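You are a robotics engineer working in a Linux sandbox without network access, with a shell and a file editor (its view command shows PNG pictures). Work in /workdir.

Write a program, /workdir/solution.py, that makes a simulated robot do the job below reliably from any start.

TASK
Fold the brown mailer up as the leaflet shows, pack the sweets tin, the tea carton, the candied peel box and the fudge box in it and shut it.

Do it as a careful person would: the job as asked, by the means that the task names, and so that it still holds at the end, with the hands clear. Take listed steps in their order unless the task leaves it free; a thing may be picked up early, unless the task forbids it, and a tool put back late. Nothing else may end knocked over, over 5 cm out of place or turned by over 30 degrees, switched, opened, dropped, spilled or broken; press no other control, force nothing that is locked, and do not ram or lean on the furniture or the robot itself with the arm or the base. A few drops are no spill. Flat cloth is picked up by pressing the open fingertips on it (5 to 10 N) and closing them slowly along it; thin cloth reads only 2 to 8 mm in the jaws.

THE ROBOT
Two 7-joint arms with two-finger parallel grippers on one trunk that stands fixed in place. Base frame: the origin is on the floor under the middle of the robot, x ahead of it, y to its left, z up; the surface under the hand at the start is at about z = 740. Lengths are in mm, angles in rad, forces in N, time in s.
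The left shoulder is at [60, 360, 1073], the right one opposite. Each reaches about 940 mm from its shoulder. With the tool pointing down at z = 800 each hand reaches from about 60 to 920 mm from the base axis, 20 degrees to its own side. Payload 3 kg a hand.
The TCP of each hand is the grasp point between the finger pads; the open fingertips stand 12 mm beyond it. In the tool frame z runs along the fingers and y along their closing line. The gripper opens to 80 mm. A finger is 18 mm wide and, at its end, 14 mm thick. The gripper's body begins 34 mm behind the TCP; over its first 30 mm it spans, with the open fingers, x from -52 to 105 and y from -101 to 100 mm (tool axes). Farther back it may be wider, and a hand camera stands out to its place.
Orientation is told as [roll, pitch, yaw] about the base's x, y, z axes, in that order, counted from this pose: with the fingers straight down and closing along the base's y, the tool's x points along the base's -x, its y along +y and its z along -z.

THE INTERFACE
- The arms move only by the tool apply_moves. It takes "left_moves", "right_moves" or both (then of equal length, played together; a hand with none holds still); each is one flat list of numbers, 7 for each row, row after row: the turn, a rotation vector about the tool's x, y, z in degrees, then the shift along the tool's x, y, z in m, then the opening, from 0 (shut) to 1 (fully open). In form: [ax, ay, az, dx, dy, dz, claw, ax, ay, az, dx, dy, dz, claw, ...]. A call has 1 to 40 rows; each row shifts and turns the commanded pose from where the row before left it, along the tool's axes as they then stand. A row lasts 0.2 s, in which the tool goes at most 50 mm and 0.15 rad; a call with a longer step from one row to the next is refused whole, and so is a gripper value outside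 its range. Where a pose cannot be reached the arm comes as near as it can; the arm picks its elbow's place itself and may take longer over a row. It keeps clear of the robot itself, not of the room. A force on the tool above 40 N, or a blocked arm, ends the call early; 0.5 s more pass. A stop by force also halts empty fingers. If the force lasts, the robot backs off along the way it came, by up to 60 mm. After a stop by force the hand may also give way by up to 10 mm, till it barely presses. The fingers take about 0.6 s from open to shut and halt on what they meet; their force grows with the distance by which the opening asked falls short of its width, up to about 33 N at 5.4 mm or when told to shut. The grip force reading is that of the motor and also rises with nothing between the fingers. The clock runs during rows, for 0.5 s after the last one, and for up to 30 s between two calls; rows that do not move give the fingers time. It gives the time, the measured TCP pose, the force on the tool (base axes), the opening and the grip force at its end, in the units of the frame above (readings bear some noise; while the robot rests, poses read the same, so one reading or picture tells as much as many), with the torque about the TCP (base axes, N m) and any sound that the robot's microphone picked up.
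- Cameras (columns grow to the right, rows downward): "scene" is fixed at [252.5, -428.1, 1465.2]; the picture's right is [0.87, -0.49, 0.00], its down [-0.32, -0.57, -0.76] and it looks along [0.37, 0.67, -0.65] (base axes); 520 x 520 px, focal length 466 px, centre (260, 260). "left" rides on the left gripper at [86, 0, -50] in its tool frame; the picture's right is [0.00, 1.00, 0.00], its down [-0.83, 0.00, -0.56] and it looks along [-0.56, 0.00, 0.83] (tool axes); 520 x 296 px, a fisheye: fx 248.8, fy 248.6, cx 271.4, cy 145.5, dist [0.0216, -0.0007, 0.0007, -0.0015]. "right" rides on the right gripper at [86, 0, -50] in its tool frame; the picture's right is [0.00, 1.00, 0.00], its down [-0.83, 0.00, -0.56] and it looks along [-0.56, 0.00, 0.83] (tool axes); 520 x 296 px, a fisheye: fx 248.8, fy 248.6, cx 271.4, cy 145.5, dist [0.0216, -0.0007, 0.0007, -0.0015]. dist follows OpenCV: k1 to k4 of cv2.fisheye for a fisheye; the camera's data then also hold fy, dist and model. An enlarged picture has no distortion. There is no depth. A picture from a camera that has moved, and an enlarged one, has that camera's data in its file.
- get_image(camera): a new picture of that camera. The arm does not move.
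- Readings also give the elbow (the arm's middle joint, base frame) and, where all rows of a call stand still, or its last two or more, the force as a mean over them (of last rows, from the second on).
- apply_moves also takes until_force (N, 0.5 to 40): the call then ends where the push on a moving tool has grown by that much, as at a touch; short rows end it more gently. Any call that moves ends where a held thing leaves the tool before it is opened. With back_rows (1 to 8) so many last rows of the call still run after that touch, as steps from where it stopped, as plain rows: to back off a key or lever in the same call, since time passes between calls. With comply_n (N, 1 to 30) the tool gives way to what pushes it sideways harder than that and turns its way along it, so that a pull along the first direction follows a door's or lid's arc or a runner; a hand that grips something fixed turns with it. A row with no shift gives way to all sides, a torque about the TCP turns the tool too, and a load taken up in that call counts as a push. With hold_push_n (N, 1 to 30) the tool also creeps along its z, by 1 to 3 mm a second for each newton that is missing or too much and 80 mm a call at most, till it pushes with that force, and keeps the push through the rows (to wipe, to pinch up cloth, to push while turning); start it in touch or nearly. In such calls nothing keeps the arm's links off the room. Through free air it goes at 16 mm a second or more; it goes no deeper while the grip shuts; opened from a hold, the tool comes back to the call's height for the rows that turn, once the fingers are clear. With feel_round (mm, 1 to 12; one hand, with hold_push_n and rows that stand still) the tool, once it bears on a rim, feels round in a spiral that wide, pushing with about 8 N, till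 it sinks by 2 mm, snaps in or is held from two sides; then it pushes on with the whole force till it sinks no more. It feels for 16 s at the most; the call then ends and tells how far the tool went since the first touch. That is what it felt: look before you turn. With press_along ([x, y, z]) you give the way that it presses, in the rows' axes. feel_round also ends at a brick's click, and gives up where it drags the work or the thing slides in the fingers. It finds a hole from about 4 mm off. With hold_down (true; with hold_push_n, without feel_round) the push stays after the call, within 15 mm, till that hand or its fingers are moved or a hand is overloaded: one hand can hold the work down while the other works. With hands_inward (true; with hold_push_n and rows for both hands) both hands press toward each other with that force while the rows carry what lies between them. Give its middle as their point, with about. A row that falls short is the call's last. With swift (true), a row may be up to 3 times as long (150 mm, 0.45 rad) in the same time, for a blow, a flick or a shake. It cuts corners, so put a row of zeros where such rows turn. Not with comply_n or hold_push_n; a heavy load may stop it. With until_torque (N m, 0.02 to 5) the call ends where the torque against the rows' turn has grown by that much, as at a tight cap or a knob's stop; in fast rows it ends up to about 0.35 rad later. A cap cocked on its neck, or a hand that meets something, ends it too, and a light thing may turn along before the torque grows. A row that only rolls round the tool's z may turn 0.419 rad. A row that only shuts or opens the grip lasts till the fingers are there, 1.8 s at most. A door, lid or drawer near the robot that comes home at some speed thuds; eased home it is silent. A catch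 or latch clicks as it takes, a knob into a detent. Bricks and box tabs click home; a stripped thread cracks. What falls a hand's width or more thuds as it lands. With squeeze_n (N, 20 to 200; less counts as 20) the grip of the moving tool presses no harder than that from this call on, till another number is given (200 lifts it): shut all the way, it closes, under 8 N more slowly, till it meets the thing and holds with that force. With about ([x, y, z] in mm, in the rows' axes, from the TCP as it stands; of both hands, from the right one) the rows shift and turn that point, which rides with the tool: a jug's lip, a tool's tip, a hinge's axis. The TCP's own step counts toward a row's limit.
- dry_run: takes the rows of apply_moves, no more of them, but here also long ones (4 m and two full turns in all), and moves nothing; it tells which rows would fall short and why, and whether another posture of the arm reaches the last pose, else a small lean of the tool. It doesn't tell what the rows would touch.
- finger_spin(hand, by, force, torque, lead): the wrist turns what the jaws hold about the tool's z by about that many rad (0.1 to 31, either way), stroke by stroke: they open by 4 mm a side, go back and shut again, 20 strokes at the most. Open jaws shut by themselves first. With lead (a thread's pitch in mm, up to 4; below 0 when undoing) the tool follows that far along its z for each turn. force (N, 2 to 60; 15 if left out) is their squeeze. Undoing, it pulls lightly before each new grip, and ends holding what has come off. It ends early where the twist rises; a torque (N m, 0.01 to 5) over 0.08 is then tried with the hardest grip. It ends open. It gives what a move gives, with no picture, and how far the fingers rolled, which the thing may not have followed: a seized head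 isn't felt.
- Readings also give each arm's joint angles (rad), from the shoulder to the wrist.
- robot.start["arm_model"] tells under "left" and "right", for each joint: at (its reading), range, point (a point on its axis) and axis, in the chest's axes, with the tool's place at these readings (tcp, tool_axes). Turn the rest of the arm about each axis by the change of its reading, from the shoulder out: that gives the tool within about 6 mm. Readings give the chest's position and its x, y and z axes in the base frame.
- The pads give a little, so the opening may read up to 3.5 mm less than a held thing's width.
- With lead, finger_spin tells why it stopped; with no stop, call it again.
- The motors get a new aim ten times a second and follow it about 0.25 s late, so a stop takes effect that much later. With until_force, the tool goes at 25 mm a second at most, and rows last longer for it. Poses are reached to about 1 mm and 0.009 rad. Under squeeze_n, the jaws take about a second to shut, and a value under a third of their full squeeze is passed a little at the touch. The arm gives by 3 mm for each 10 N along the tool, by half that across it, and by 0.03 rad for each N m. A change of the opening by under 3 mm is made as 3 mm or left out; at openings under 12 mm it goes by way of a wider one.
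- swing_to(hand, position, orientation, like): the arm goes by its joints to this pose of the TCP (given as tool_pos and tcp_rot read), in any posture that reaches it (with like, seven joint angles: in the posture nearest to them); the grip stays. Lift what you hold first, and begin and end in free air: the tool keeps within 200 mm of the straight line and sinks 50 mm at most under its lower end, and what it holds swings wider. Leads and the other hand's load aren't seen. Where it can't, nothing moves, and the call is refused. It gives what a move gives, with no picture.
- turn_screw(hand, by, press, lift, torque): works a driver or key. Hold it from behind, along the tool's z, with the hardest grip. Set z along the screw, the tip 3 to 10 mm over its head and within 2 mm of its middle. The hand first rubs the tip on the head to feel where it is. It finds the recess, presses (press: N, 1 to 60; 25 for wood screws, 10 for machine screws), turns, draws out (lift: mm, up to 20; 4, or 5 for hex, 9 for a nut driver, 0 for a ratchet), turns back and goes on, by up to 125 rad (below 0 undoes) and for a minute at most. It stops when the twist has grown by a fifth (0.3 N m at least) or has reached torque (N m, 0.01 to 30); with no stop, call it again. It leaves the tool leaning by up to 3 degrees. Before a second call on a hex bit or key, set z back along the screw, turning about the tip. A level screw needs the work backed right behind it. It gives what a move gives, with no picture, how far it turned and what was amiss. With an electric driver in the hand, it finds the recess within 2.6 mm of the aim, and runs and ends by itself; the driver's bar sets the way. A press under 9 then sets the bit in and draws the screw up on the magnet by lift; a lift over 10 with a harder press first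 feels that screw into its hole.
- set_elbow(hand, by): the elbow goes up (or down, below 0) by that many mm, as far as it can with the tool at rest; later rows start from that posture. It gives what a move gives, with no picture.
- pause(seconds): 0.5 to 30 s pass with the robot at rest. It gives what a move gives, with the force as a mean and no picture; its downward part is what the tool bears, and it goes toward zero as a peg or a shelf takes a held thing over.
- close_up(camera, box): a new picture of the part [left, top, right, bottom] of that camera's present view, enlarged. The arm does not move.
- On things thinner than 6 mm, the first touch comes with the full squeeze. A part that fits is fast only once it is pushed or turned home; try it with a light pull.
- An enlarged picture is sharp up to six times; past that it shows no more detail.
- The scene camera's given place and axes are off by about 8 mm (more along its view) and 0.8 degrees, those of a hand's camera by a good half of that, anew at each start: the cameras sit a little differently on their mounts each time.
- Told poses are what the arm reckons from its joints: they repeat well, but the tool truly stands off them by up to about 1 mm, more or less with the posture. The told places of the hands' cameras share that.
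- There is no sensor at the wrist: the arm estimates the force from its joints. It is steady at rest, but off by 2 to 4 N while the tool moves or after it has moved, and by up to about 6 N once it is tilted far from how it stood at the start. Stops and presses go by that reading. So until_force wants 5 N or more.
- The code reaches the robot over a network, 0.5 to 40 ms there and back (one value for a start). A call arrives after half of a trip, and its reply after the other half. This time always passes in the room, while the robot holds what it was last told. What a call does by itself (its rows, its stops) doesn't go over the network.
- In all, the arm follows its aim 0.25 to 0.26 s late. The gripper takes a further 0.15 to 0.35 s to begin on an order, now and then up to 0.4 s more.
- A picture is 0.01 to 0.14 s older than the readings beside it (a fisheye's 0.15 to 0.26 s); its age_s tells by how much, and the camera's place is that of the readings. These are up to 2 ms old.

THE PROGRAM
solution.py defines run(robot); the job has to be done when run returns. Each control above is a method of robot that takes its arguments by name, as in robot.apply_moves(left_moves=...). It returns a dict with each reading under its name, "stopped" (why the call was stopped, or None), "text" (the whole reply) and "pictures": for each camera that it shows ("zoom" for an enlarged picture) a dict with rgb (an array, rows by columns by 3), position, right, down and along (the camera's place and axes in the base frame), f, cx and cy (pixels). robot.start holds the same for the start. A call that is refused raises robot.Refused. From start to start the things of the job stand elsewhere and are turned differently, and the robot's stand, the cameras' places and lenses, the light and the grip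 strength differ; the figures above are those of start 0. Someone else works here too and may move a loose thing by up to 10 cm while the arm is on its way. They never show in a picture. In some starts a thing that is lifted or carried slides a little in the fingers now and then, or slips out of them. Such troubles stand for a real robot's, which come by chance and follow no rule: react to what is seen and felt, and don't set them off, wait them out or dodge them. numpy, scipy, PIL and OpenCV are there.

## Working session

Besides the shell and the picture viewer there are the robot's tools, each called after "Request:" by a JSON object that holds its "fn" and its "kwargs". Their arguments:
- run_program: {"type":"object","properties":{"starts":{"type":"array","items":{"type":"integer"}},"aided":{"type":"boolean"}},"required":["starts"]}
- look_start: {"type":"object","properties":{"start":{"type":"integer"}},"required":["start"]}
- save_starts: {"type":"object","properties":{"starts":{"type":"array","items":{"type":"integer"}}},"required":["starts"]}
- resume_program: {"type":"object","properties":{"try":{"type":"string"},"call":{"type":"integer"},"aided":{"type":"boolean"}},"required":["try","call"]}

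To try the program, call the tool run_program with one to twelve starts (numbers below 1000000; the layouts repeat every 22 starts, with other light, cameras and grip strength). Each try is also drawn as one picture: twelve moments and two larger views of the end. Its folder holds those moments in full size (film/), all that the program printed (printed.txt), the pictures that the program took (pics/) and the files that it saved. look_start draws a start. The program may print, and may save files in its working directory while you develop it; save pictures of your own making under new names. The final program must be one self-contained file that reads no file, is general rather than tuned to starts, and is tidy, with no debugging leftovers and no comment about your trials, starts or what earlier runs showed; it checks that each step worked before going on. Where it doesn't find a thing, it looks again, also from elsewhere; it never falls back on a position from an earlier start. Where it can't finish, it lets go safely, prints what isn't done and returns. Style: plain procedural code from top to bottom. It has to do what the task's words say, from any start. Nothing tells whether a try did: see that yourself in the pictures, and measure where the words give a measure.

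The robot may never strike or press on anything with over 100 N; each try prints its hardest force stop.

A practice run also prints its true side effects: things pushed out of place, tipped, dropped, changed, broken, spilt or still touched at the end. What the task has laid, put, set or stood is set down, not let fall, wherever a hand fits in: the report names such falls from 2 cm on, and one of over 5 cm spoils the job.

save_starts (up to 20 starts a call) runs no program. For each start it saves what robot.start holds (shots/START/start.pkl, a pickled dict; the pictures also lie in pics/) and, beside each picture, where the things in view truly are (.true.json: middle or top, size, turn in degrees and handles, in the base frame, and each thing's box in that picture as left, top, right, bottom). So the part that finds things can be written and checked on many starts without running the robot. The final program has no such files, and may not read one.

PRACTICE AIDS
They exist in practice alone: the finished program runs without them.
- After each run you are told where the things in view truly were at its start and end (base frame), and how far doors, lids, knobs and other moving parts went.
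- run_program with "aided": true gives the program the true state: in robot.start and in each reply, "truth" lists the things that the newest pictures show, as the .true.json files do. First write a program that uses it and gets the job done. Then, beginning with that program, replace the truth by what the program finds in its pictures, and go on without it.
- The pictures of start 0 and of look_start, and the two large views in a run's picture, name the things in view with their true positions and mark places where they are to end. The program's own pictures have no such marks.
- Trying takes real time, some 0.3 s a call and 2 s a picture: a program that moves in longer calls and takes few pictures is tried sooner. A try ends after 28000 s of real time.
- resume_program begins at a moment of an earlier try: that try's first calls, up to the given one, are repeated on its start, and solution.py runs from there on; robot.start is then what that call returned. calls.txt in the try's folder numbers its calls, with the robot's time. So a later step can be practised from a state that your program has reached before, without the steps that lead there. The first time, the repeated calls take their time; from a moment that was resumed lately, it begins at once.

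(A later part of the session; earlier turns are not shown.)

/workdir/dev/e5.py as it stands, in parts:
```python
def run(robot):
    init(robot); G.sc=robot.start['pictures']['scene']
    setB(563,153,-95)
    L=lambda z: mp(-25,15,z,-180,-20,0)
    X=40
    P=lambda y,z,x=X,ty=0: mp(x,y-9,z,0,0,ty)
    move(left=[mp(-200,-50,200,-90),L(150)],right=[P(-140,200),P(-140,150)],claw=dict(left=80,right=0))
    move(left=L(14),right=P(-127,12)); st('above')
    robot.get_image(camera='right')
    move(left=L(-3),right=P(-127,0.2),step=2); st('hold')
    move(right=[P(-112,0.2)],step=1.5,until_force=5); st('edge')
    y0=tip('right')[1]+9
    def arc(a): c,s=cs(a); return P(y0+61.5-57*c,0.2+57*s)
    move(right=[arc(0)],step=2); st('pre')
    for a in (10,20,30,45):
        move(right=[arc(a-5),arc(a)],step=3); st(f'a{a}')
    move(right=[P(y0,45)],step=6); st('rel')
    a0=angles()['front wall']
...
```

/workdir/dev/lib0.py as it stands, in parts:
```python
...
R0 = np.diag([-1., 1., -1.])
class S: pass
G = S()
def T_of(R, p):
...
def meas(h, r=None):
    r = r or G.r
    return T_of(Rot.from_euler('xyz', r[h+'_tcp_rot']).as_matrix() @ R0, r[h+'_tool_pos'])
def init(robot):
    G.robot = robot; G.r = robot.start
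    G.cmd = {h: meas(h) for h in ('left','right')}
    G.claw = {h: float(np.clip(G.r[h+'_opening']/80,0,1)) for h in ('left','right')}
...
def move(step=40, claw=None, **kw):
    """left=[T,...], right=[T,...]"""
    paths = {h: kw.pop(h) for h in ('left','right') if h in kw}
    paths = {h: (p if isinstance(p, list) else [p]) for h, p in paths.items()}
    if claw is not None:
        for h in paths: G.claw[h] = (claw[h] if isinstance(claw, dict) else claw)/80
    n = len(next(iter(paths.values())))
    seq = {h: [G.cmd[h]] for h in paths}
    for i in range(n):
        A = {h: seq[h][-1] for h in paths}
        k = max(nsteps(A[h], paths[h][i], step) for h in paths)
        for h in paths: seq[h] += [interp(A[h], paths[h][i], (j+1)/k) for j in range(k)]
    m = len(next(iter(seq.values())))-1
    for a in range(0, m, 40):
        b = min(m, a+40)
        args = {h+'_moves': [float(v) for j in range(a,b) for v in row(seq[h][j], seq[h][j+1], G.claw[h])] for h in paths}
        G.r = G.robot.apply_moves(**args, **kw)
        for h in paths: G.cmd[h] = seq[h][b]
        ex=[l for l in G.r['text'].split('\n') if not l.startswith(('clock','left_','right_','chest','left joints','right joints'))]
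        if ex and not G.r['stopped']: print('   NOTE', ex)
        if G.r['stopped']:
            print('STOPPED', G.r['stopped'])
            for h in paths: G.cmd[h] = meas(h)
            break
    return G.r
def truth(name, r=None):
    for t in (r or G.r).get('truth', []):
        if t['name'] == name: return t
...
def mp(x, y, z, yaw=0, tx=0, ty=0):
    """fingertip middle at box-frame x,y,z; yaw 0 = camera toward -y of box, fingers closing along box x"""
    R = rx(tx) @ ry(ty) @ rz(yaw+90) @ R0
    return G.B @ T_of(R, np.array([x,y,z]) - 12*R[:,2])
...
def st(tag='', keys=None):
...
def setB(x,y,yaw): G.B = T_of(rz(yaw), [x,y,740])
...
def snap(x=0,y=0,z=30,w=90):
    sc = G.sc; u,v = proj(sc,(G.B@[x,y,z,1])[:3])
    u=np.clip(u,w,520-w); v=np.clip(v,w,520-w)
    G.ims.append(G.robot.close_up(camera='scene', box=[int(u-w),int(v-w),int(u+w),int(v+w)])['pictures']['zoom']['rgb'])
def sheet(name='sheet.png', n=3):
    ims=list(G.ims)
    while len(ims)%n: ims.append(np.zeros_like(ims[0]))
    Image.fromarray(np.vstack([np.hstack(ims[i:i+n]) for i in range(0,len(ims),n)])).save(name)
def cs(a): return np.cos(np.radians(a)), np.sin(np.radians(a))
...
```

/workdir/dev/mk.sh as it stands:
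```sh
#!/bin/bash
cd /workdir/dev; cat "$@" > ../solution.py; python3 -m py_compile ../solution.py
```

```bash
cd /workdir; head -c 2600 runs/012_start2/printed.txt
```

```text
[above] t=6.7 |l [-24.4  14.5  13.7] F[ 0.2 -0.9  0.8] |r [  40.  -136.6   13.1] F[0.9 0.4 0.9]  M[-0.  0.  1.] -95/0
[hold] t=9.0 |l [-24.5  14.7   5.9] F[-1.6 -8.8 24.5] |r [  40.  -136.1    0.9] F[0.1 0.3 1.2]  M[-0.1  1.   1. ] -95/0
STOPPED stopped in row 8 (right hand): the force on the tool changed by as much as was asked; the commanded pose now lies on the row's line, as far along as the tool got
[edge] t=11.1 |l [-24.8  16.2   6.1] F[-0.8 -3.5  7. ] |r [  40.4 -129.9    0.7] F[-0.2 -0.   1.1]  M[-0.2  2.   1. ] -95/0
[pre] t=12.2 |l [-24.7  16.5   6.3] F[0.1 0.1 3.9] |r [  40.1 -126.4    0.3] F[ 0.8 -3.8  4.5]  M[-0.3  4.   1. ] -95/0
[a10] t=13.6 |l [-24.8  16.9   7. ] F[-0.1  0.6  4.8] |r [  40.5 -124.7    9.3] F[ 0.  -1.2 -0.7] fw=4 bw=1 M[0.5 6.1 2. ] -94/1
[a20] t=14.9 |l [-24.6  16.1   6.4] F[ 0.  -1.5  3.5] |r [  39.9 -122.8   17.2] F[-0.8  0.6 -1. ] fw=1 M[0.6 5.1 1. ] -94/0
[a30] t=16.2 |l [-24.6  16.1   6.4] F[-0.1 -1.6  3.7] |r [  39.9 -122.8   17.1] F[-0.8  0.5 -1. ] fw=1 M[0.6 5.1 1. ] -94/0
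[a45] t=17.9 |l [-24.6  16.1   6.4] F[ 0.  -1.6  3.8] |r [  39.9 -122.8   17.1] F[-0.7  0.5 -1. ] fw=1 M[0.6 5.1 1. ] -94/0
[rel] t=19.3 |l [-24.6  16.    6.4] F[-0.1 -1.5  3.2] |r [  39.6 -144.    21.7] F[ 0.  -0.4  0.3] fw=1 M[0.6 5.1 1. ] -94/0
[down] t=20.6 |l [-24.6  15.9   6.4] F[ 0.2 -1.   2.6] |r [  52.6 -143.5   -0.6] F[-15.2  -4.6  30.4] fw=1 M[0.6 5.1 1. ] -94/0
STOPPED stopped in row 3 (right hand): the force on the tool passed its limit at 40 N (the readings are from after the stop); the commanded pose is now the measured one
[65] t=21.7 |l [-24.4  15.6   6.5] F[-0.2 -0.1  0.3] |r [  62.9 -143.   -13.2] F[-0.6 -0.4  1.5] fw=1 M[0.5 6.1 1. ] -94/0
right hand would fall short: row 1 (row 1: the arm would meet the other arm; short by 27.0 mm and 0.0 rad; no clear posture reaches the last pose from here; it does with the tool turned by [0.262, -0.017, 0.0] rad about the base axes) dict_keys(['stopped', 'text', 'right hand would fall short', 'truth', 'pictures'])
STOPPED stopped in row 7 (right hand): the force on the tool passed its limit at 45 N (the readings are from after the stop); the commanded pose is now the measured one
[90] t=23.6 |l [-24.5  15.9   6.7] F[0.5 0.5 0.6] |r [  63.6 -142.8  -12.3] F[ 0.7 -0.6 -1.2] fw=1 M[0.5 6.1 1. ] -94/0
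STOPPED stopped in row 5 (right hand): the force on the tool passed its limit at 50 N (the readings are from after the stop); the commanded pose is now the measured one
[released] t=24.9 |l [-24.2  15.9   6.8] F[0.6 0.1 0.1] |r [  65.5 -142.5   -6.5] F[-0.4 -2.7  0.7] fw=1 M[0.5 6.1 1. ] -94/0
r
```

```bash
cd /workdir/dev; python3 - <<'EOF'
s=open('lib0.py').read()
s=s.replace("""            for h in paths: G.cmd[h] = meas(h)
            break
""","""            for h in G.cmd: G.cmd[h] = meas(h)
            if 'limit' in G.r['stopped'] or 'block' in G.r['stopped']: st('fail'); raise Abort()
            break
        for h in paths:
            e = meas(h)[:3,3]-G.cmd[h][:3,3]
            if np.linalg.norm(e) > 5+0.35*np.linalg.norm(G.r[h+'_force']):
                print('SHORT', h, e); st('fail'); raise Abort()
""")
s=s.replace("class S: pass","class S: pass\nclass Abort(Exception): pass")
s+='''
def run(robot):
    init(robot); G.sc=robot.start['pictures'].get('scene') or robot.get_image(camera='scene')['pictures']['scene']
    try: main(robot)
    except Abort: print('aborted')
    if G.ims: sheet()
def trueB():
    m=truth('brown mailer'); yaw=m['yaw']; c=np.array(m['centre'][:2])
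    setB(c[0],c[1],yaw)
'''
open('lib0.py','w').write(s)
EOF
cat > e6.py <<'EOF'
def main(robot):
    setB(563,153,-95)
    move(right=mp(250,-100,250,0),left=mp(-100,-50,200,-90),claw=80)
    move(left=mp(0,0,10,-90))
    robot.get_image(camera='left')
    for z in (0,-5):
        move(left=mp(0,0,z,-90),step=2); st('press')
        for d in ((-15,0),(0,0),(0,-15),(0,0)):
            move(left=mp(d[0],d[1],z,-90),step=3); st(f'drag{d}')
    move(left=mp(0,0,10,-90)); st('up'); trueB()
    def H(tau,w,dz,x=-35,yA=-30.5):
        c,s=cs(tau); l=w/2+11
        return mp(x,yA-l*c+dz*s*0,3+l*s+dz,-90,-tau,0)
    move(left=H(-2.2,80,6)); st('over')
    move(left=H(-2.2,80,-9),step=2); st('press')
    move(left=[H(-2.2,80,-9)]*7,claw=0,squeeze_n=20); st('squeeze'); print(G.r['left_opening'],G.r['left_gripper_force'])
    w0=G.r['left_opening']
    for th in (10,20,30,45):
        c,s=cs(th); dy=w0+11-61.5+61.5*c; dz=61.5*s-2.5
        move(left=H(np.degrees(np.arctan2(dz,dy)),np.hypot(dy,dz)-11,-9),step=2); st(f'th{th}'); print(np.hypot(dy,dz)-11,G.r['left_opening'],G.r['left_gripper_force'])
        if th==20: snap(-35,-80,w=50)
    snap(-35,-80,w=50)
    move(left=[G.cmd['left']]*4,claw=80); st('open')
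EOF
./mk.sh lib0.py e6.py
```

```text
(no output)
```

Request:
{"fn": "run_program", "kwargs": {"starts": [2], "aided": true}}

```text
start 2: the program ran to its end; ended at 12 s after 8 calls; force stops 1, the hardest at 40 N; side effects: gift box is still touched; gift box front is still touched; picture: runs/013_start2/film.png
truly, at the start (base frame, mm): brown mailer middle [563.0, 153.0, 741.0], turned -95.0 degrees; sweets tin middle [544.0, 437.0, 750.0], turned -1.0 degrees; brown mailer inside top [567.0, 153.0, 743.0], turned -95.0 degrees; tea carton middle [644.0, 496.0, 750.0], turned 43.0 degrees; candied peel box middle [753.0, 469.0, 749.0], turned 83.0 degrees; fudge box middle [745.0, 365.0, 750.0], turned 179.0 degrees; brown mailer right wall top middle [549.0, -6.0, 741.0], turned to 0.0 degrees (shut 90.0, open 0.0); brown mailer right outer wall middle [552.0, 29.0, 741.0], turned to -0.0 degrees (shut 90.0, open 0.0); brown mailer right inner wall middle [546.0, -40.0, 741.0], turned to 0.0 degrees (shut 90.0, open 0.0); brown mailer right back ear middle [642.0, 30.0, 741.0], turned to 0.0 degrees (shut 90.0, open 0.0); brown mailer left inner wall middle [581.0, 347.0, 741.0], turned to 0.0 degrees (shut 90.0, open 0.0); brown mailer right front ear middle [464.0, 46.0, 741.0], turned to -0.0 degrees (shut 90.0, open 0.0); holder side middle [567.0, -185.0, 766.0], turned -90.0 degrees; brown mailer left wall top middle [578.0, 313.0, 741.0], turned to 0.0 degrees (shut 90.0, open 0.0); brown mailer left front ear middle [485.0, 277.0, 741.0], turned to -0.0 degrees (shut 90.0, open 0.0); brown mailer right lid wing middle [733.0, 32.0, 741.0], turned to 0.0 degrees (shut 90.0, open 0.0)
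truly, at the end (base frame, mm): brown mailer middle [561.0, 151.0, 741.0], turned -95.0 degrees; brown mailer inside top [565.0, 151.0, 743.0], turned -95.0 degrees; candied peel box middle [753.0, 469.0, 749.0], turned 83.0 degrees; fudge box middle [745.0, 365.0, 750.0], turned 179.0 degrees; brown mailer front wall middle [471.0, 160.0, 742.0], turned to 0.1 degrees (shut 90.0, open 0.0); brown mailer back wall middle [651.0, 143.0, 741.0], turned to 0.0 degrees (shut 90.0, open 0.0); brown mailer left outer wall middle [572.0, 276.0, 742.0], turned to 0.0 degrees (shut 90.0, open 0.0); brown mailer right outer wall middle [549.0, 27.0, 742.0], turned to 0.0 degrees (shut 90.0, open 0.0); brown mailer left front ear middle [482.0, 275.0, 742.0], turned to 0.0 degrees (shut 90.0, open 0.0); brown mailer right front ear middle [461.0, 44.0, 742.0], turned to 0.0 degrees (shut 90.0, open 0.0); brown mailer left back ear middle [660.0, 259.0, 742.0], turned to 0.0 degrees (shut 90.0, open 0.0); brown mailer right back ear middle [639.0, 28.0, 742.0], turned to 0.0 degrees (shut 90.0, open 0.0); brown mailer right wall top middle [546.0, -8.0, 742.0], turned to 0.0 degrees (shut 90.0, open 0.0); brown mailer lid middle [739.0, 135.0, 741.0], turned to -0.0 degrees (shut 90.0, open 0.0); brown mailer right inner wall middle [543.0, -42.0, 742.0], turned to -0.0 degrees (shut 90.0, open 0.0); brown mailer left lid wing middle [750.0, 240.0, 742.0], turned to 0.0 degrees (shut 90.0, open 0.0)
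truly, parts that move: brown mailer right wall top turns from 90 (shut) to 0 (open) degrees: 0 at the start, 0 to 0 on the way, 0 at the end; brown mailer right outer wall turns from 90 (shut) to 0 (open) degrees: -0 at the start, -0 to -0 on the way, 0 at the end; brown mailer right inner wall turns from 90 (shut) to 0 (open) degrees: 0 at the start, 0 to 0 on the way, -0 at the end; brown mailer right back ear turns from 90 (shut) to 0 (open) degrees: 0 at the start, 0 to 0 on the way, 0 at the end; brown mailer left inner wall turns from 90 (shut) to 0 (open) degrees: 0 at the start, 0 to 0 on the way, 0 at the end; brown mailer right front ear turns from 90 (shut) to 0 (open) degrees: -0 at the start, -0 to -0 on the way, 0 at the end; brown mailer left wall top turns from 90 (shut) to 0 (open) degrees: 0 at the start, 0 to 0 on the way, -0 at the end; brown mailer left front ear turns from 90 (shut) to 0 (open) degrees: -0 at the start, -0 to -0 on the way, 0 at the end
[press] t=6.2 |l [0.3 0.6 3.3] F[-3.  -4.  10.3] |r [ 250.3 -100.4  250.2] F[-0.5  1.6 -0.7]  M[-0.1  1.   1. ] -95/0
[drag(-15, 0)] t=7.8 |l [-13.1   1.1   3.4] F[ 3.6 -0.6  9.3] |r [ 250.4 -100.3  250.2] F[-0.4  1.7 -0.6]  M[-7.1  1.4  1. ] -95/0
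[drag(0, 0)] t=9.3 |l [-1.6  0.8  3.4] F[-3.8 -0.8 12. ] |r [ 250.3 -100.3  250.2] F[-0.7  1.  -0.4]  M[-0.2  2.   1. ] -95/0
[drag(0, -15)] t=10.8 |l [  0.1 -12.5   3.4] F[-1.8  4.  11. ] |r [ 250.3 -100.2  250.2] F[-0.9  1.1 -0.4]  M[ 1.3 -2.9  1. ] -95/0
STOPPED stopped in row 3 (left hand): the force on the tool passed its limit at 40 N (the readings are from after the stop); the commanded pose is now the measured one
[fail] t=11.9 |l [  0.4 -11.9   3.6] F[-2.2 -0.1  3.8] |r [ 250.3 -100.2  250.1] F[-0.8  1.5  0. ]  M[ 2.2 -1.8  1. ] -95/0
aborted
```

```bash
cd /workdir; ls; ls dev runs; cat dev/lib0.py; cat dev/mk.sh; cat dev/rect.py; cat dev/e6.py
```

```text
__pycache__
dev
pics
runs
shots
solution.py
start0
dev:
e1.py
e2.py
e3.py
e4.py
e5.py
e6.py
lib0.py
mk.sh
rect.py
top.py

runs:
002_start0
003_start1
004_start2
005_start2
006_start2
007_start2
008_start2
009_start2
010_start2
011_start2
012_start2
013_start2
import numpy as np, time, pickle
from scipy.spatial.transform import Rotation as Rot
from PIL import Image
np.set_printoptions(precision=1, suppress=True, linewidth=200)
R0 = np.diag([-1., 1., -1.])
class S: pass
class Abort(Exception): pass
G = S()
def T_of(R, p):
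    T = np.eye(4); T[:3,:3] = R; T[:3,3] = p; return T
def meas(h, r=None):
    r = r or G.r
    return T_of(Rot.from_euler('xyz', r[h+'_tcp_rot']).as_matrix() @ R0, r[h+'_tool_pos'])
def init(robot):
    G.robot = robot; G.r = robot.start
    G.cmd = {h: meas(h) for h in ('left','right')}
    G.claw = {h: float(np.clip(G.r[h+'_opening']/80,0,1)) for h in ('left','right')}
def rz(d): return Rot.from_euler('z', d, degrees=True).as_matrix()
def ry(d): return Rot.from_euler('y', d, degrees=True).as_matrix()
def rx(d): return Rot.from_euler('x', d, degrees=True).as_matrix()
def interp(A, B, t):
    rv = Rot.from_matrix(A[:3,:3].T @ B[:3,:3]).as_rotvec()
    return T_of(A[:3,:3] @ Rot.from_rotvec(rv*t).as_matrix(), A[:3,3]*(1-t)+B[:3,3]*t)
def nsteps(A, B, step, turn=0.14):
    a = np.linalg.norm(Rot.from_matrix(A[:3,:3].T @ B[:3,:3]).as_rotvec())
    return max(1, int(np.ceil(max(np.linalg.norm(A[:3,3]-B[:3,3])/step, a/turn)-1e-6)))
def row(A, B, claw):
    D = np.linalg.inv(A) @ B
    return list(np.degrees(Rot.from_matrix(D[:3,:3]).as_rotvec())) + list(D[:3,3]/1000) + [float(claw)]
def move(step=40, claw=None, **kw):
    """left=[T,...], right=[T,...]"""
    paths = {h: kw.pop(h) for h in ('left','right') if h in kw}
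    paths = {h: (p if isinstance(p, list) else [p]) for h, p in paths.items()}
    if claw is not None:
        for h in paths: G.claw[h] = (claw[h] if isinstance(claw, dict) else claw)/80
    n = len(next(iter(paths.values())))
    seq = {h: [G.cmd[h]] for h in paths}
    for i in range(n):
        A = {h: seq[h][-1] for h in paths}
        k = max(nsteps(A[h], paths[h][i], step) for h in paths)
        for h in paths: seq[h] += [interp(A[h], paths[h][i], (j+1)/k) for j in range(k)]
    m = len(next(iter(seq.values())))-1
    for a in range(0, m, 40):
        b = min(m, a+40)
        args = {h+'_moves': [float(v) for j in range(a,b) for v in row(seq[h][j], seq[h][j+1], G.claw[h])] for h in paths}
        G.r = G.robot.apply_moves(**args, **kw)
        for h in paths: G.cmd[h] = seq[h][b]
        ex=[l for l in G.r['text'].split('\n') if not l.startswith(('clock','left_','right_','chest','left joints','right joints'))]
        if ex and not G.r['stopped']: print('   NOTE', ex)
        if G.r['stopped']:
            print('STOPPED', G.r['stopped'])
            for h in G.cmd: G.cmd[h] = meas(h)
            if 'limit' in G.r['stopped'] or 'block' in G.r['stopped']: st('fail'); raise Abort()
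            break
        for h in paths:
            e = meas(h)[:3,3]-G.cmd[h][:3,3]
            if np.linalg.norm(e) > 5+0.35*np.linalg.norm(G.r[h+'_force']):
                print('SHORT', h, e); st('fail'); raise Abort()
    return G.r
def truth(name, r=None):
    for t in (r or G.r).get('truth', []):
        if t['name'] == name: return t
def angles(r=None):
    return {t['name'][13:]: t['now'] for t in (r or G.r).get('truth', []) if 'now' in t and t['name'].startswith('brown')}
def show(tag=''):
    r = G.r
    s = f"[{tag}] t={r['clock']}"
    for h in ('left','right'):
        s += f" | {h[0]} err {meas(h)[:3,3]-G.cmd[h][:3,3]} F {np.array(r[h+'_force'])} o {r[h+'_opening']}"
    print(s)
def mp(x, y, z, yaw=0, tx=0, ty=0):
    """fingertip middle at box-frame x,y,z; yaw 0 = camera toward -y of box, fingers closing along box x"""
    R = rx(tx) @ ry(ty) @ rz(yaw+90) @ R0
    return G.B @ T_of(R, np.array([x,y,z]) - 12*R[:,2])
def tip(h):
    return (np.linalg.inv(G.B) @ meas(h) @ [0,0,12,1])[:3]
def st(tag='', keys=None):
    r = G.r; s = f"[{tag}] t={r['clock']}"
    for h in ('left','right'):
        s += f" |{h[0]} {tip(h)} F{G.B[:3,:3].T@np.array(r[h+'_force'])}"
    a = angles()
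    s += ' '+' '.join(f"{''.join(w[0] for w in k.split())}={v:.0f}" for k,v in a.items() if abs(v)>0.4)
    m = truth('brown mailer')
    if m: s += f" M{(np.linalg.inv(G.B)@(m['centre']+[1]))[:3]} {m['yaw']:.0f}/{m['tilt']}"
    print(s)
def setB(x,y,yaw): G.B = T_of(rz(yaw), [x,y,740])
def proj(c,P):
    d=np.array(P)-np.array(c['position']); return c['f']*(d@c['right'])/(d@c['along'])+c['cx'], c['f']*(d@c['down'])/(d@c['along'])+c['cy']
G.ims=[]
def snap(x=0,y=0,z=30,w=90):
    sc = G.sc; u,v = proj(sc,(G.B@[x,y,z,1])[:3])
    u=np.clip(u,w,520-w); v=np.clip(v,w,520-w)
    G.ims.append(G.robot.close_up(camera='scene', box=[int(u-w),int(v-w),int(u+w),int(v+w)])['pictures']['zoom']['rgb'])
def sheet(name='sheet.png', n=3):
    ims=list(G.ims)
    while len(ims)%n: ims.append(np.zeros_like(ims[0]))
    Image.fromarray(np.vstack([np.hstack(ims[i:i+n]) for i in range(0,len(ims),n)])).save(name)
def cs(a): return np.cos(np.radians(a)), np.sin(np.radians(a))
def dry(**paths):
    args={}
    for h,p in paths.items():
        seq=[G.cmd[h]]+(p if isinstance(p,list) else [p])
        args[h+'_moves']=[float(v) for j in range(len(seq)-1) for v in row(seq[j],seq[j+1],G.claw[h])]
    return G.robot.dry_run(**args)

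def run(robot):
    init(robot); G.sc=robot.start['pictures'].get('scene') or robot.get_image(camera='scene')['pictures']['scene']
    try: main(robot)
    except Abort: print('aborted')
    if G.ims: sheet()
def trueB():
    m=truth('brown mailer'); yaw=m['yaw']; c=np.array(m['centre'][:2])
    setB(c[0],c[1],yaw)
#!/bin/bash
cd /workdir/dev; cat "$@" > ../solution.py; python3 -m py_compile ../solution.py
import numpy as np, cv2, json
from PIL import Image
def load(f):
    c=json.load(open(f.replace('.png','.json'))); c['rgb']=np.array(Image.open(f).convert('RGB')); return c
def project(c,P):
    d=P-np.array(c['position']); x=d@np.array(c['right']); y=d@np.array(c['down']); z=d@np.array(c['along'])
    if c.get('model')=='fisheye':
        r=np.hypot(x,y)+1e-9; th=np.arctan2(r,z); k=c['dist']; td=th*(1+k[0]*th**2+k[1]*th**4+k[2]*th**6+k[3]*th**8)
        return c['f']*td*x/r+c['cx'], c['fy']*td*y/r+c['cy']
    return c['f']*x/z+c['cx'], c['f']*y/z+c['cy']
def rectify(c,cx,cy,yaw,xr,yr,s,z=743):
    a=np.radians(yaw); X,Y=np.meshgrid(np.arange(xr[0],xr[1],1/s),np.arange(yr[1],yr[0],-1/s))
    P=np.stack([cx+X*np.cos(a)-Y*np.sin(a),cy+X*np.sin(a)+Y*np.cos(a),np.full_like(X,z)],-1)
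    u,v=project(c,P)
    return cv2.remap(c['rgb'],(u-0.5).astype('f4'),(v-0.5).astype('f4'),cv2.INTER_CUBIC)
def grid(im,xr,yr,s,step=20):
    im=im.copy()
    for x in range(int(np.ceil(xr[0]/step))*step,xr[1],step):
        for y in range(int(np.ceil(yr[0]/step))*step,yr[1],step):
            cv2.circle(im,(int((x-xr[0])*s),int((yr[1]-y)*s)),1,(255,0,0),-1)
        cv2.putText(im,str(x),(int((x-xr[0])*s)-10,12),0,0.4,(255,255,0))
    for y in range(int(np.ceil(yr[0]/step))*step,yr[1],step):
        cv2.putText(im,str(y),(0,int((yr[1]-y)*s)+4),0,0.4,(255,255,0))
    return im
def main(robot):
    setB(563,153,-95)
    move(right=mp(250,-100,250,0),left=mp(-100,-50,200,-90),claw=80)
    move(left=mp(0,0,10,-90))
    robot.get_image(camera='left')
    for z in (0,-5):
        move(left=mp(0,0,z,-90),step=2); st('press')
        for d in ((-15,0),(0,0),(0,-15),(0,0)):
            move(left=mp(d[0],d[1],z,-90),step=3); st(f'drag{d}')
    move(left=mp(0,0,10,-90)); st('up'); trueB()
    def H(tau,w,dz,x=-35,yA=-30.5):
        c,s=cs(tau); l=w/2+11
        return mp(x,yA-l*c+dz*s*0,3+l*s+dz,-90,-tau,0)
    move(left=H(-2.2,80,6)); st('over')
    move(left=H(-2.2,80,-9),step=2); st('press')
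    move(left=[H(-2.2,80,-9)]*7,claw=0,squeeze_n=20); st('squeeze'); print(G.r['left_opening'],G.r['left_gripper_force'])
    w0=G.r['left_opening']
    for th in (10,20,30,45):
        c,s=cs(th); dy=w0+11-61.5+61.5*c; dz=61.5*s-2.5
        move(left=H(np.degrees(np.arctan2(dz,dy)),np.hypot(dy,dz)-11,-9),step=2); st(f'th{th}'); print(np.hypot(dy,dz)-11,G.r['left_opening'],G.r['left_gripper_force'])
        if th==20: snap(-35,-80,w=50)
    snap(-35,-80,w=50)
    move(left=[G.cmd['left']]*4,claw=80); st('open')
```

View /workdir/start0/pics/000_scene.png

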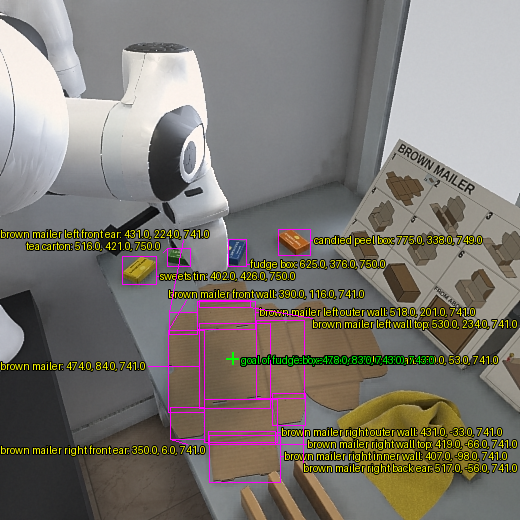

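```bash
cd /workdir; ls -t pics | head -50; cat dev/top.py; cat shots/0/pics/*scene.true.json | head -c 5000; ls shots/0/pics
```

```text
a.png
mont1.png
mont0.png
import sys,pickle; sys.path.insert(0,'dev')
from rect import *
ims=[]
for i in [0,1,2,3,6,7,9,11,12,13,16,18]:
    s=pickle.load(open(f'shots/{i}/start.pkl','rb'))
    c=s['pictures']['scene']
    xr=(-700,700); yr=(150,1150); sc=0.42
    im=rectify(c,0,0,-90,xr,yr,sc,740)
    for sy in (360,-360):
        cv2.circle(im,(int((-sy-xr[0])*sc),int((yr[1]-60)*sc)),int(790*sc),(255,0,0) if sy>0 else (0,0,255),1)
    for x in range(200,1150,100):
        for y in range(-700,700,100): cv2.circle(im,(int((-y-xr[0])*sc),int((yr[1]-x)*sc)),2 if (x==500 and y==0) else 1,(255,255,0),-1)
    cv2.putText(im,str(i),(5,20),0,0.7,(0,255,0),2)
    ims.append(im)
Image.fromarray(np.vstack([np.hstack(ims[i:i+3]) for i in range(0,12,3)])).save('pics/a.png')
{"time_s": 0.0, "things": [{"name": "brown mailer", "centre": [474.0, 84.0, 741.0], "size": [186.0, 118.0, 3.0], "yaw": -110.0, "tilt": 0, "foot_top_z": [740.0, 743.0], "box": [199, 323, 270, 408]}, {"name": "sweets tin", "centre": [402.0, 426.0, 750.0], "size": [70.0, 46.0, 20.0], "yaw": -148.0, "tilt": 0, "foot_top_z": [740.0, 760.0], "box": [122, 256, 156, 284]}, {"name": "brown mailer inside", "top": [478.0, 83.0, 743.0], "size": [142.0, 91.0], "yaw": -110.0}, {"name": "tea carton", "centre": [516.0, 421.0, 750.0], "size": [76.0, 46.0, 20.0], "yaw": -43.0, "tilt": 0, "foot_top_z": [740.0, 760.0], "box": [167, 248, 190, 266]}, {"name": "candied peel box", "centre": [775.0, 338.0, 749.0], "size": [76.0, 44.0, 19.0], "yaw": -84.0, "tilt": 0, "foot_top_z": [740.0, 759.0], "box": [278, 229, 310, 255]}, {"name": "fudge box", "centre": [625.0, 376.0, 750.0], "size": [72.0, 44.0,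 20.0], "yaw": 46.0, "tilt": 0, "foot_top_z": [740.0, 760.0], "box": [228, 239, 246, 266]}, {"name": "brown mailer front wall", "centre": [390.0, 116.0, 741.0], "moves": "turns", "axis": [0.35, 0.94, 0.0], "pivot": [419.0, 105.0, 741.0], "now": 0.0, "shut_open": [90.0, 0.0], "box": [168, 330, 204, 412]}, {"name": "brown mailer right front ear", "centre": [350.0, 6.0, 741.0], "handles": [[347.0, -14.0, 741.0]], "moves": "turns", "axis": [-0.94, 0.35, 0.0], "pivot": [357.0, 32.0, 741.0], "now": -0.0, "shut_open": [90.0, 0.0], "box": [170, 407, 204, 439]}, {"name": "brown mailer right outer wall", "centre": [431.0, -33.0, 741.0], "moves": "turns", "axis": [-0.94, 0.35, 0.0], "pivot": [442.0, -3.0, 741.0], "now": -0.0, "shut_open": [90.0, 0.0], "box": [204, 399, 277, 442]}, {"name": "brown mailer right wall top", "centre": [419.0, -66.0, 741.0], "moves": "turns", "axis": [-0.94, 0.35, 0.0], "pivot": [420.0, -62.0, 741.0], "now": 0.0, "shut_open": [90.0, 0.0], "box": [208, 431, 275, 444]}, {"name": "brown mailer back wall", "centre": [559.0, 53.0, 741.0], "moves": "turns", "axis": [-0.35, -0.94, 0.0], "pivot": [530.0, 64.0, 741.0], "now": -0.0, "shut_open": [90.0, 0.0], "box": [256, 320, 304, 398]}, {"name": "brown mailer right inner wall", "centre": [407.0, -98.0, 741.0], "handles": [[398.0, -120.0, 741.0]], "moves": "turns", "axis": [-0.94, 0.35, 0.0], "pivot": [417.0, -69.0, 741.0], "now": 0.0, "shut_open": [90.0, 0.0], "box": [209, 435, 280, 482]}, {"name": "brown mailer right back ear", "centre": [517.0, -56.0, 741.0], "handles": [[506.0, -74.0, 741.0]], "moves": "turns", "axis": [-0.94, 0.35, 0.0], "pivot": [528.0, -32.0, 741.0], "now": 0.0, "shut_open": [90.0, 0.0], "box": [272, 393, 305, 425]}, {"name": "brown mailer left front ear", "centre": [431.0, 224.0, 741.0], "handles":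 [[442.0, 242.0, 741.0]], "moves": "turns", "axis": [0.94, -0.35, 0.0], "pivot": [420.0, 200.0, 741.0], "now": -0.0, "shut_open": [90.0, 0.0], "box": [169, 312, 197, 334]}, {"name": "brown mailer left outer wall", "centre": [518.0, 201.0, 741.0], "moves": "turns", "axis": [0.94, -0.35, 0.0], "pivot": [507.0, 172.0, 741.0], "now": -0.0, "shut_open": [90.0, 0.0], "box": [197, 301, 255, 329]}, {"name": "brown mailer left wall top", "centre": [530.0, 234.0, 741.0], "moves": "turns", "axis": [0.94, -0.35, 0.0], "pivot": [529.0, 231.0, 741.0], "now": 0.0, "shut_open": [90.0, 0.0], "box": [199, 300, 250, 307]}]}000_left.json
000_left.png
000_left.true.json
000_right.json
000_right.png
000_right.true.json
000_scene.json
000_scene.png
000_scene.true.json
```

```bash
cd /workdir; python3 dev/top.py; ls runs/00[2-4]*/ runs/00[2-4]*/pics
```

```text
runs/002_start0/:
calls.txt
film
film.png
pics
printed.txt
solution.py

runs/002_start0/pics:
000_left.json
000_left.png
000_right.json
000_right.png
000_scene.json
000_scene.png
001_zoom.json
001_zoom.png
002_zoom.json
002_zoom.png
003_zoom.json
003_zoom.png
004_zoom.json
004_zoom.png
005_zoom.json
005_zoom.png
006_zoom.json
006_zoom.png

runs/003_start1/:
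calls.txt
film
film.png
leaf.png
pics
printed.txt
solution.py

runs/003_start1/pics:
000_left.json
000_left.png
000_right.json
000_right.png
000_scene.json
000_scene.png
001_zoom.json
001_zoom.png
002_zoom.json
002_zoom.png
003_zoom.json
003_zoom.png
004_zoom.json
004_zoom.png
005_zoom.json
005_zoom.png
006_zoom.json
006_zoom.png
007_zoom.json
007_zoom.png
008_zoom.json
008_zoom.png
009_zoom.json
009_zoom.png

runs/004_start2/:
calls.txt
film
film.png
pics
printed.txt
solution.py

runs/004_start2/pics:
000_left.json
000_left.png
000_right.json
000_right.png
000_scene.json
000_scene.png
003_zoom.json
003_zoom.png
006_zoom.json
006_zoom.png
008_zoom.json
008_zoom.png
010_zoom.json
010_zoom.png
012_zoom.json
012_zoom.png
015_zoom.json
015_zoom.png
017_zoom.json
017_zoom.png
```

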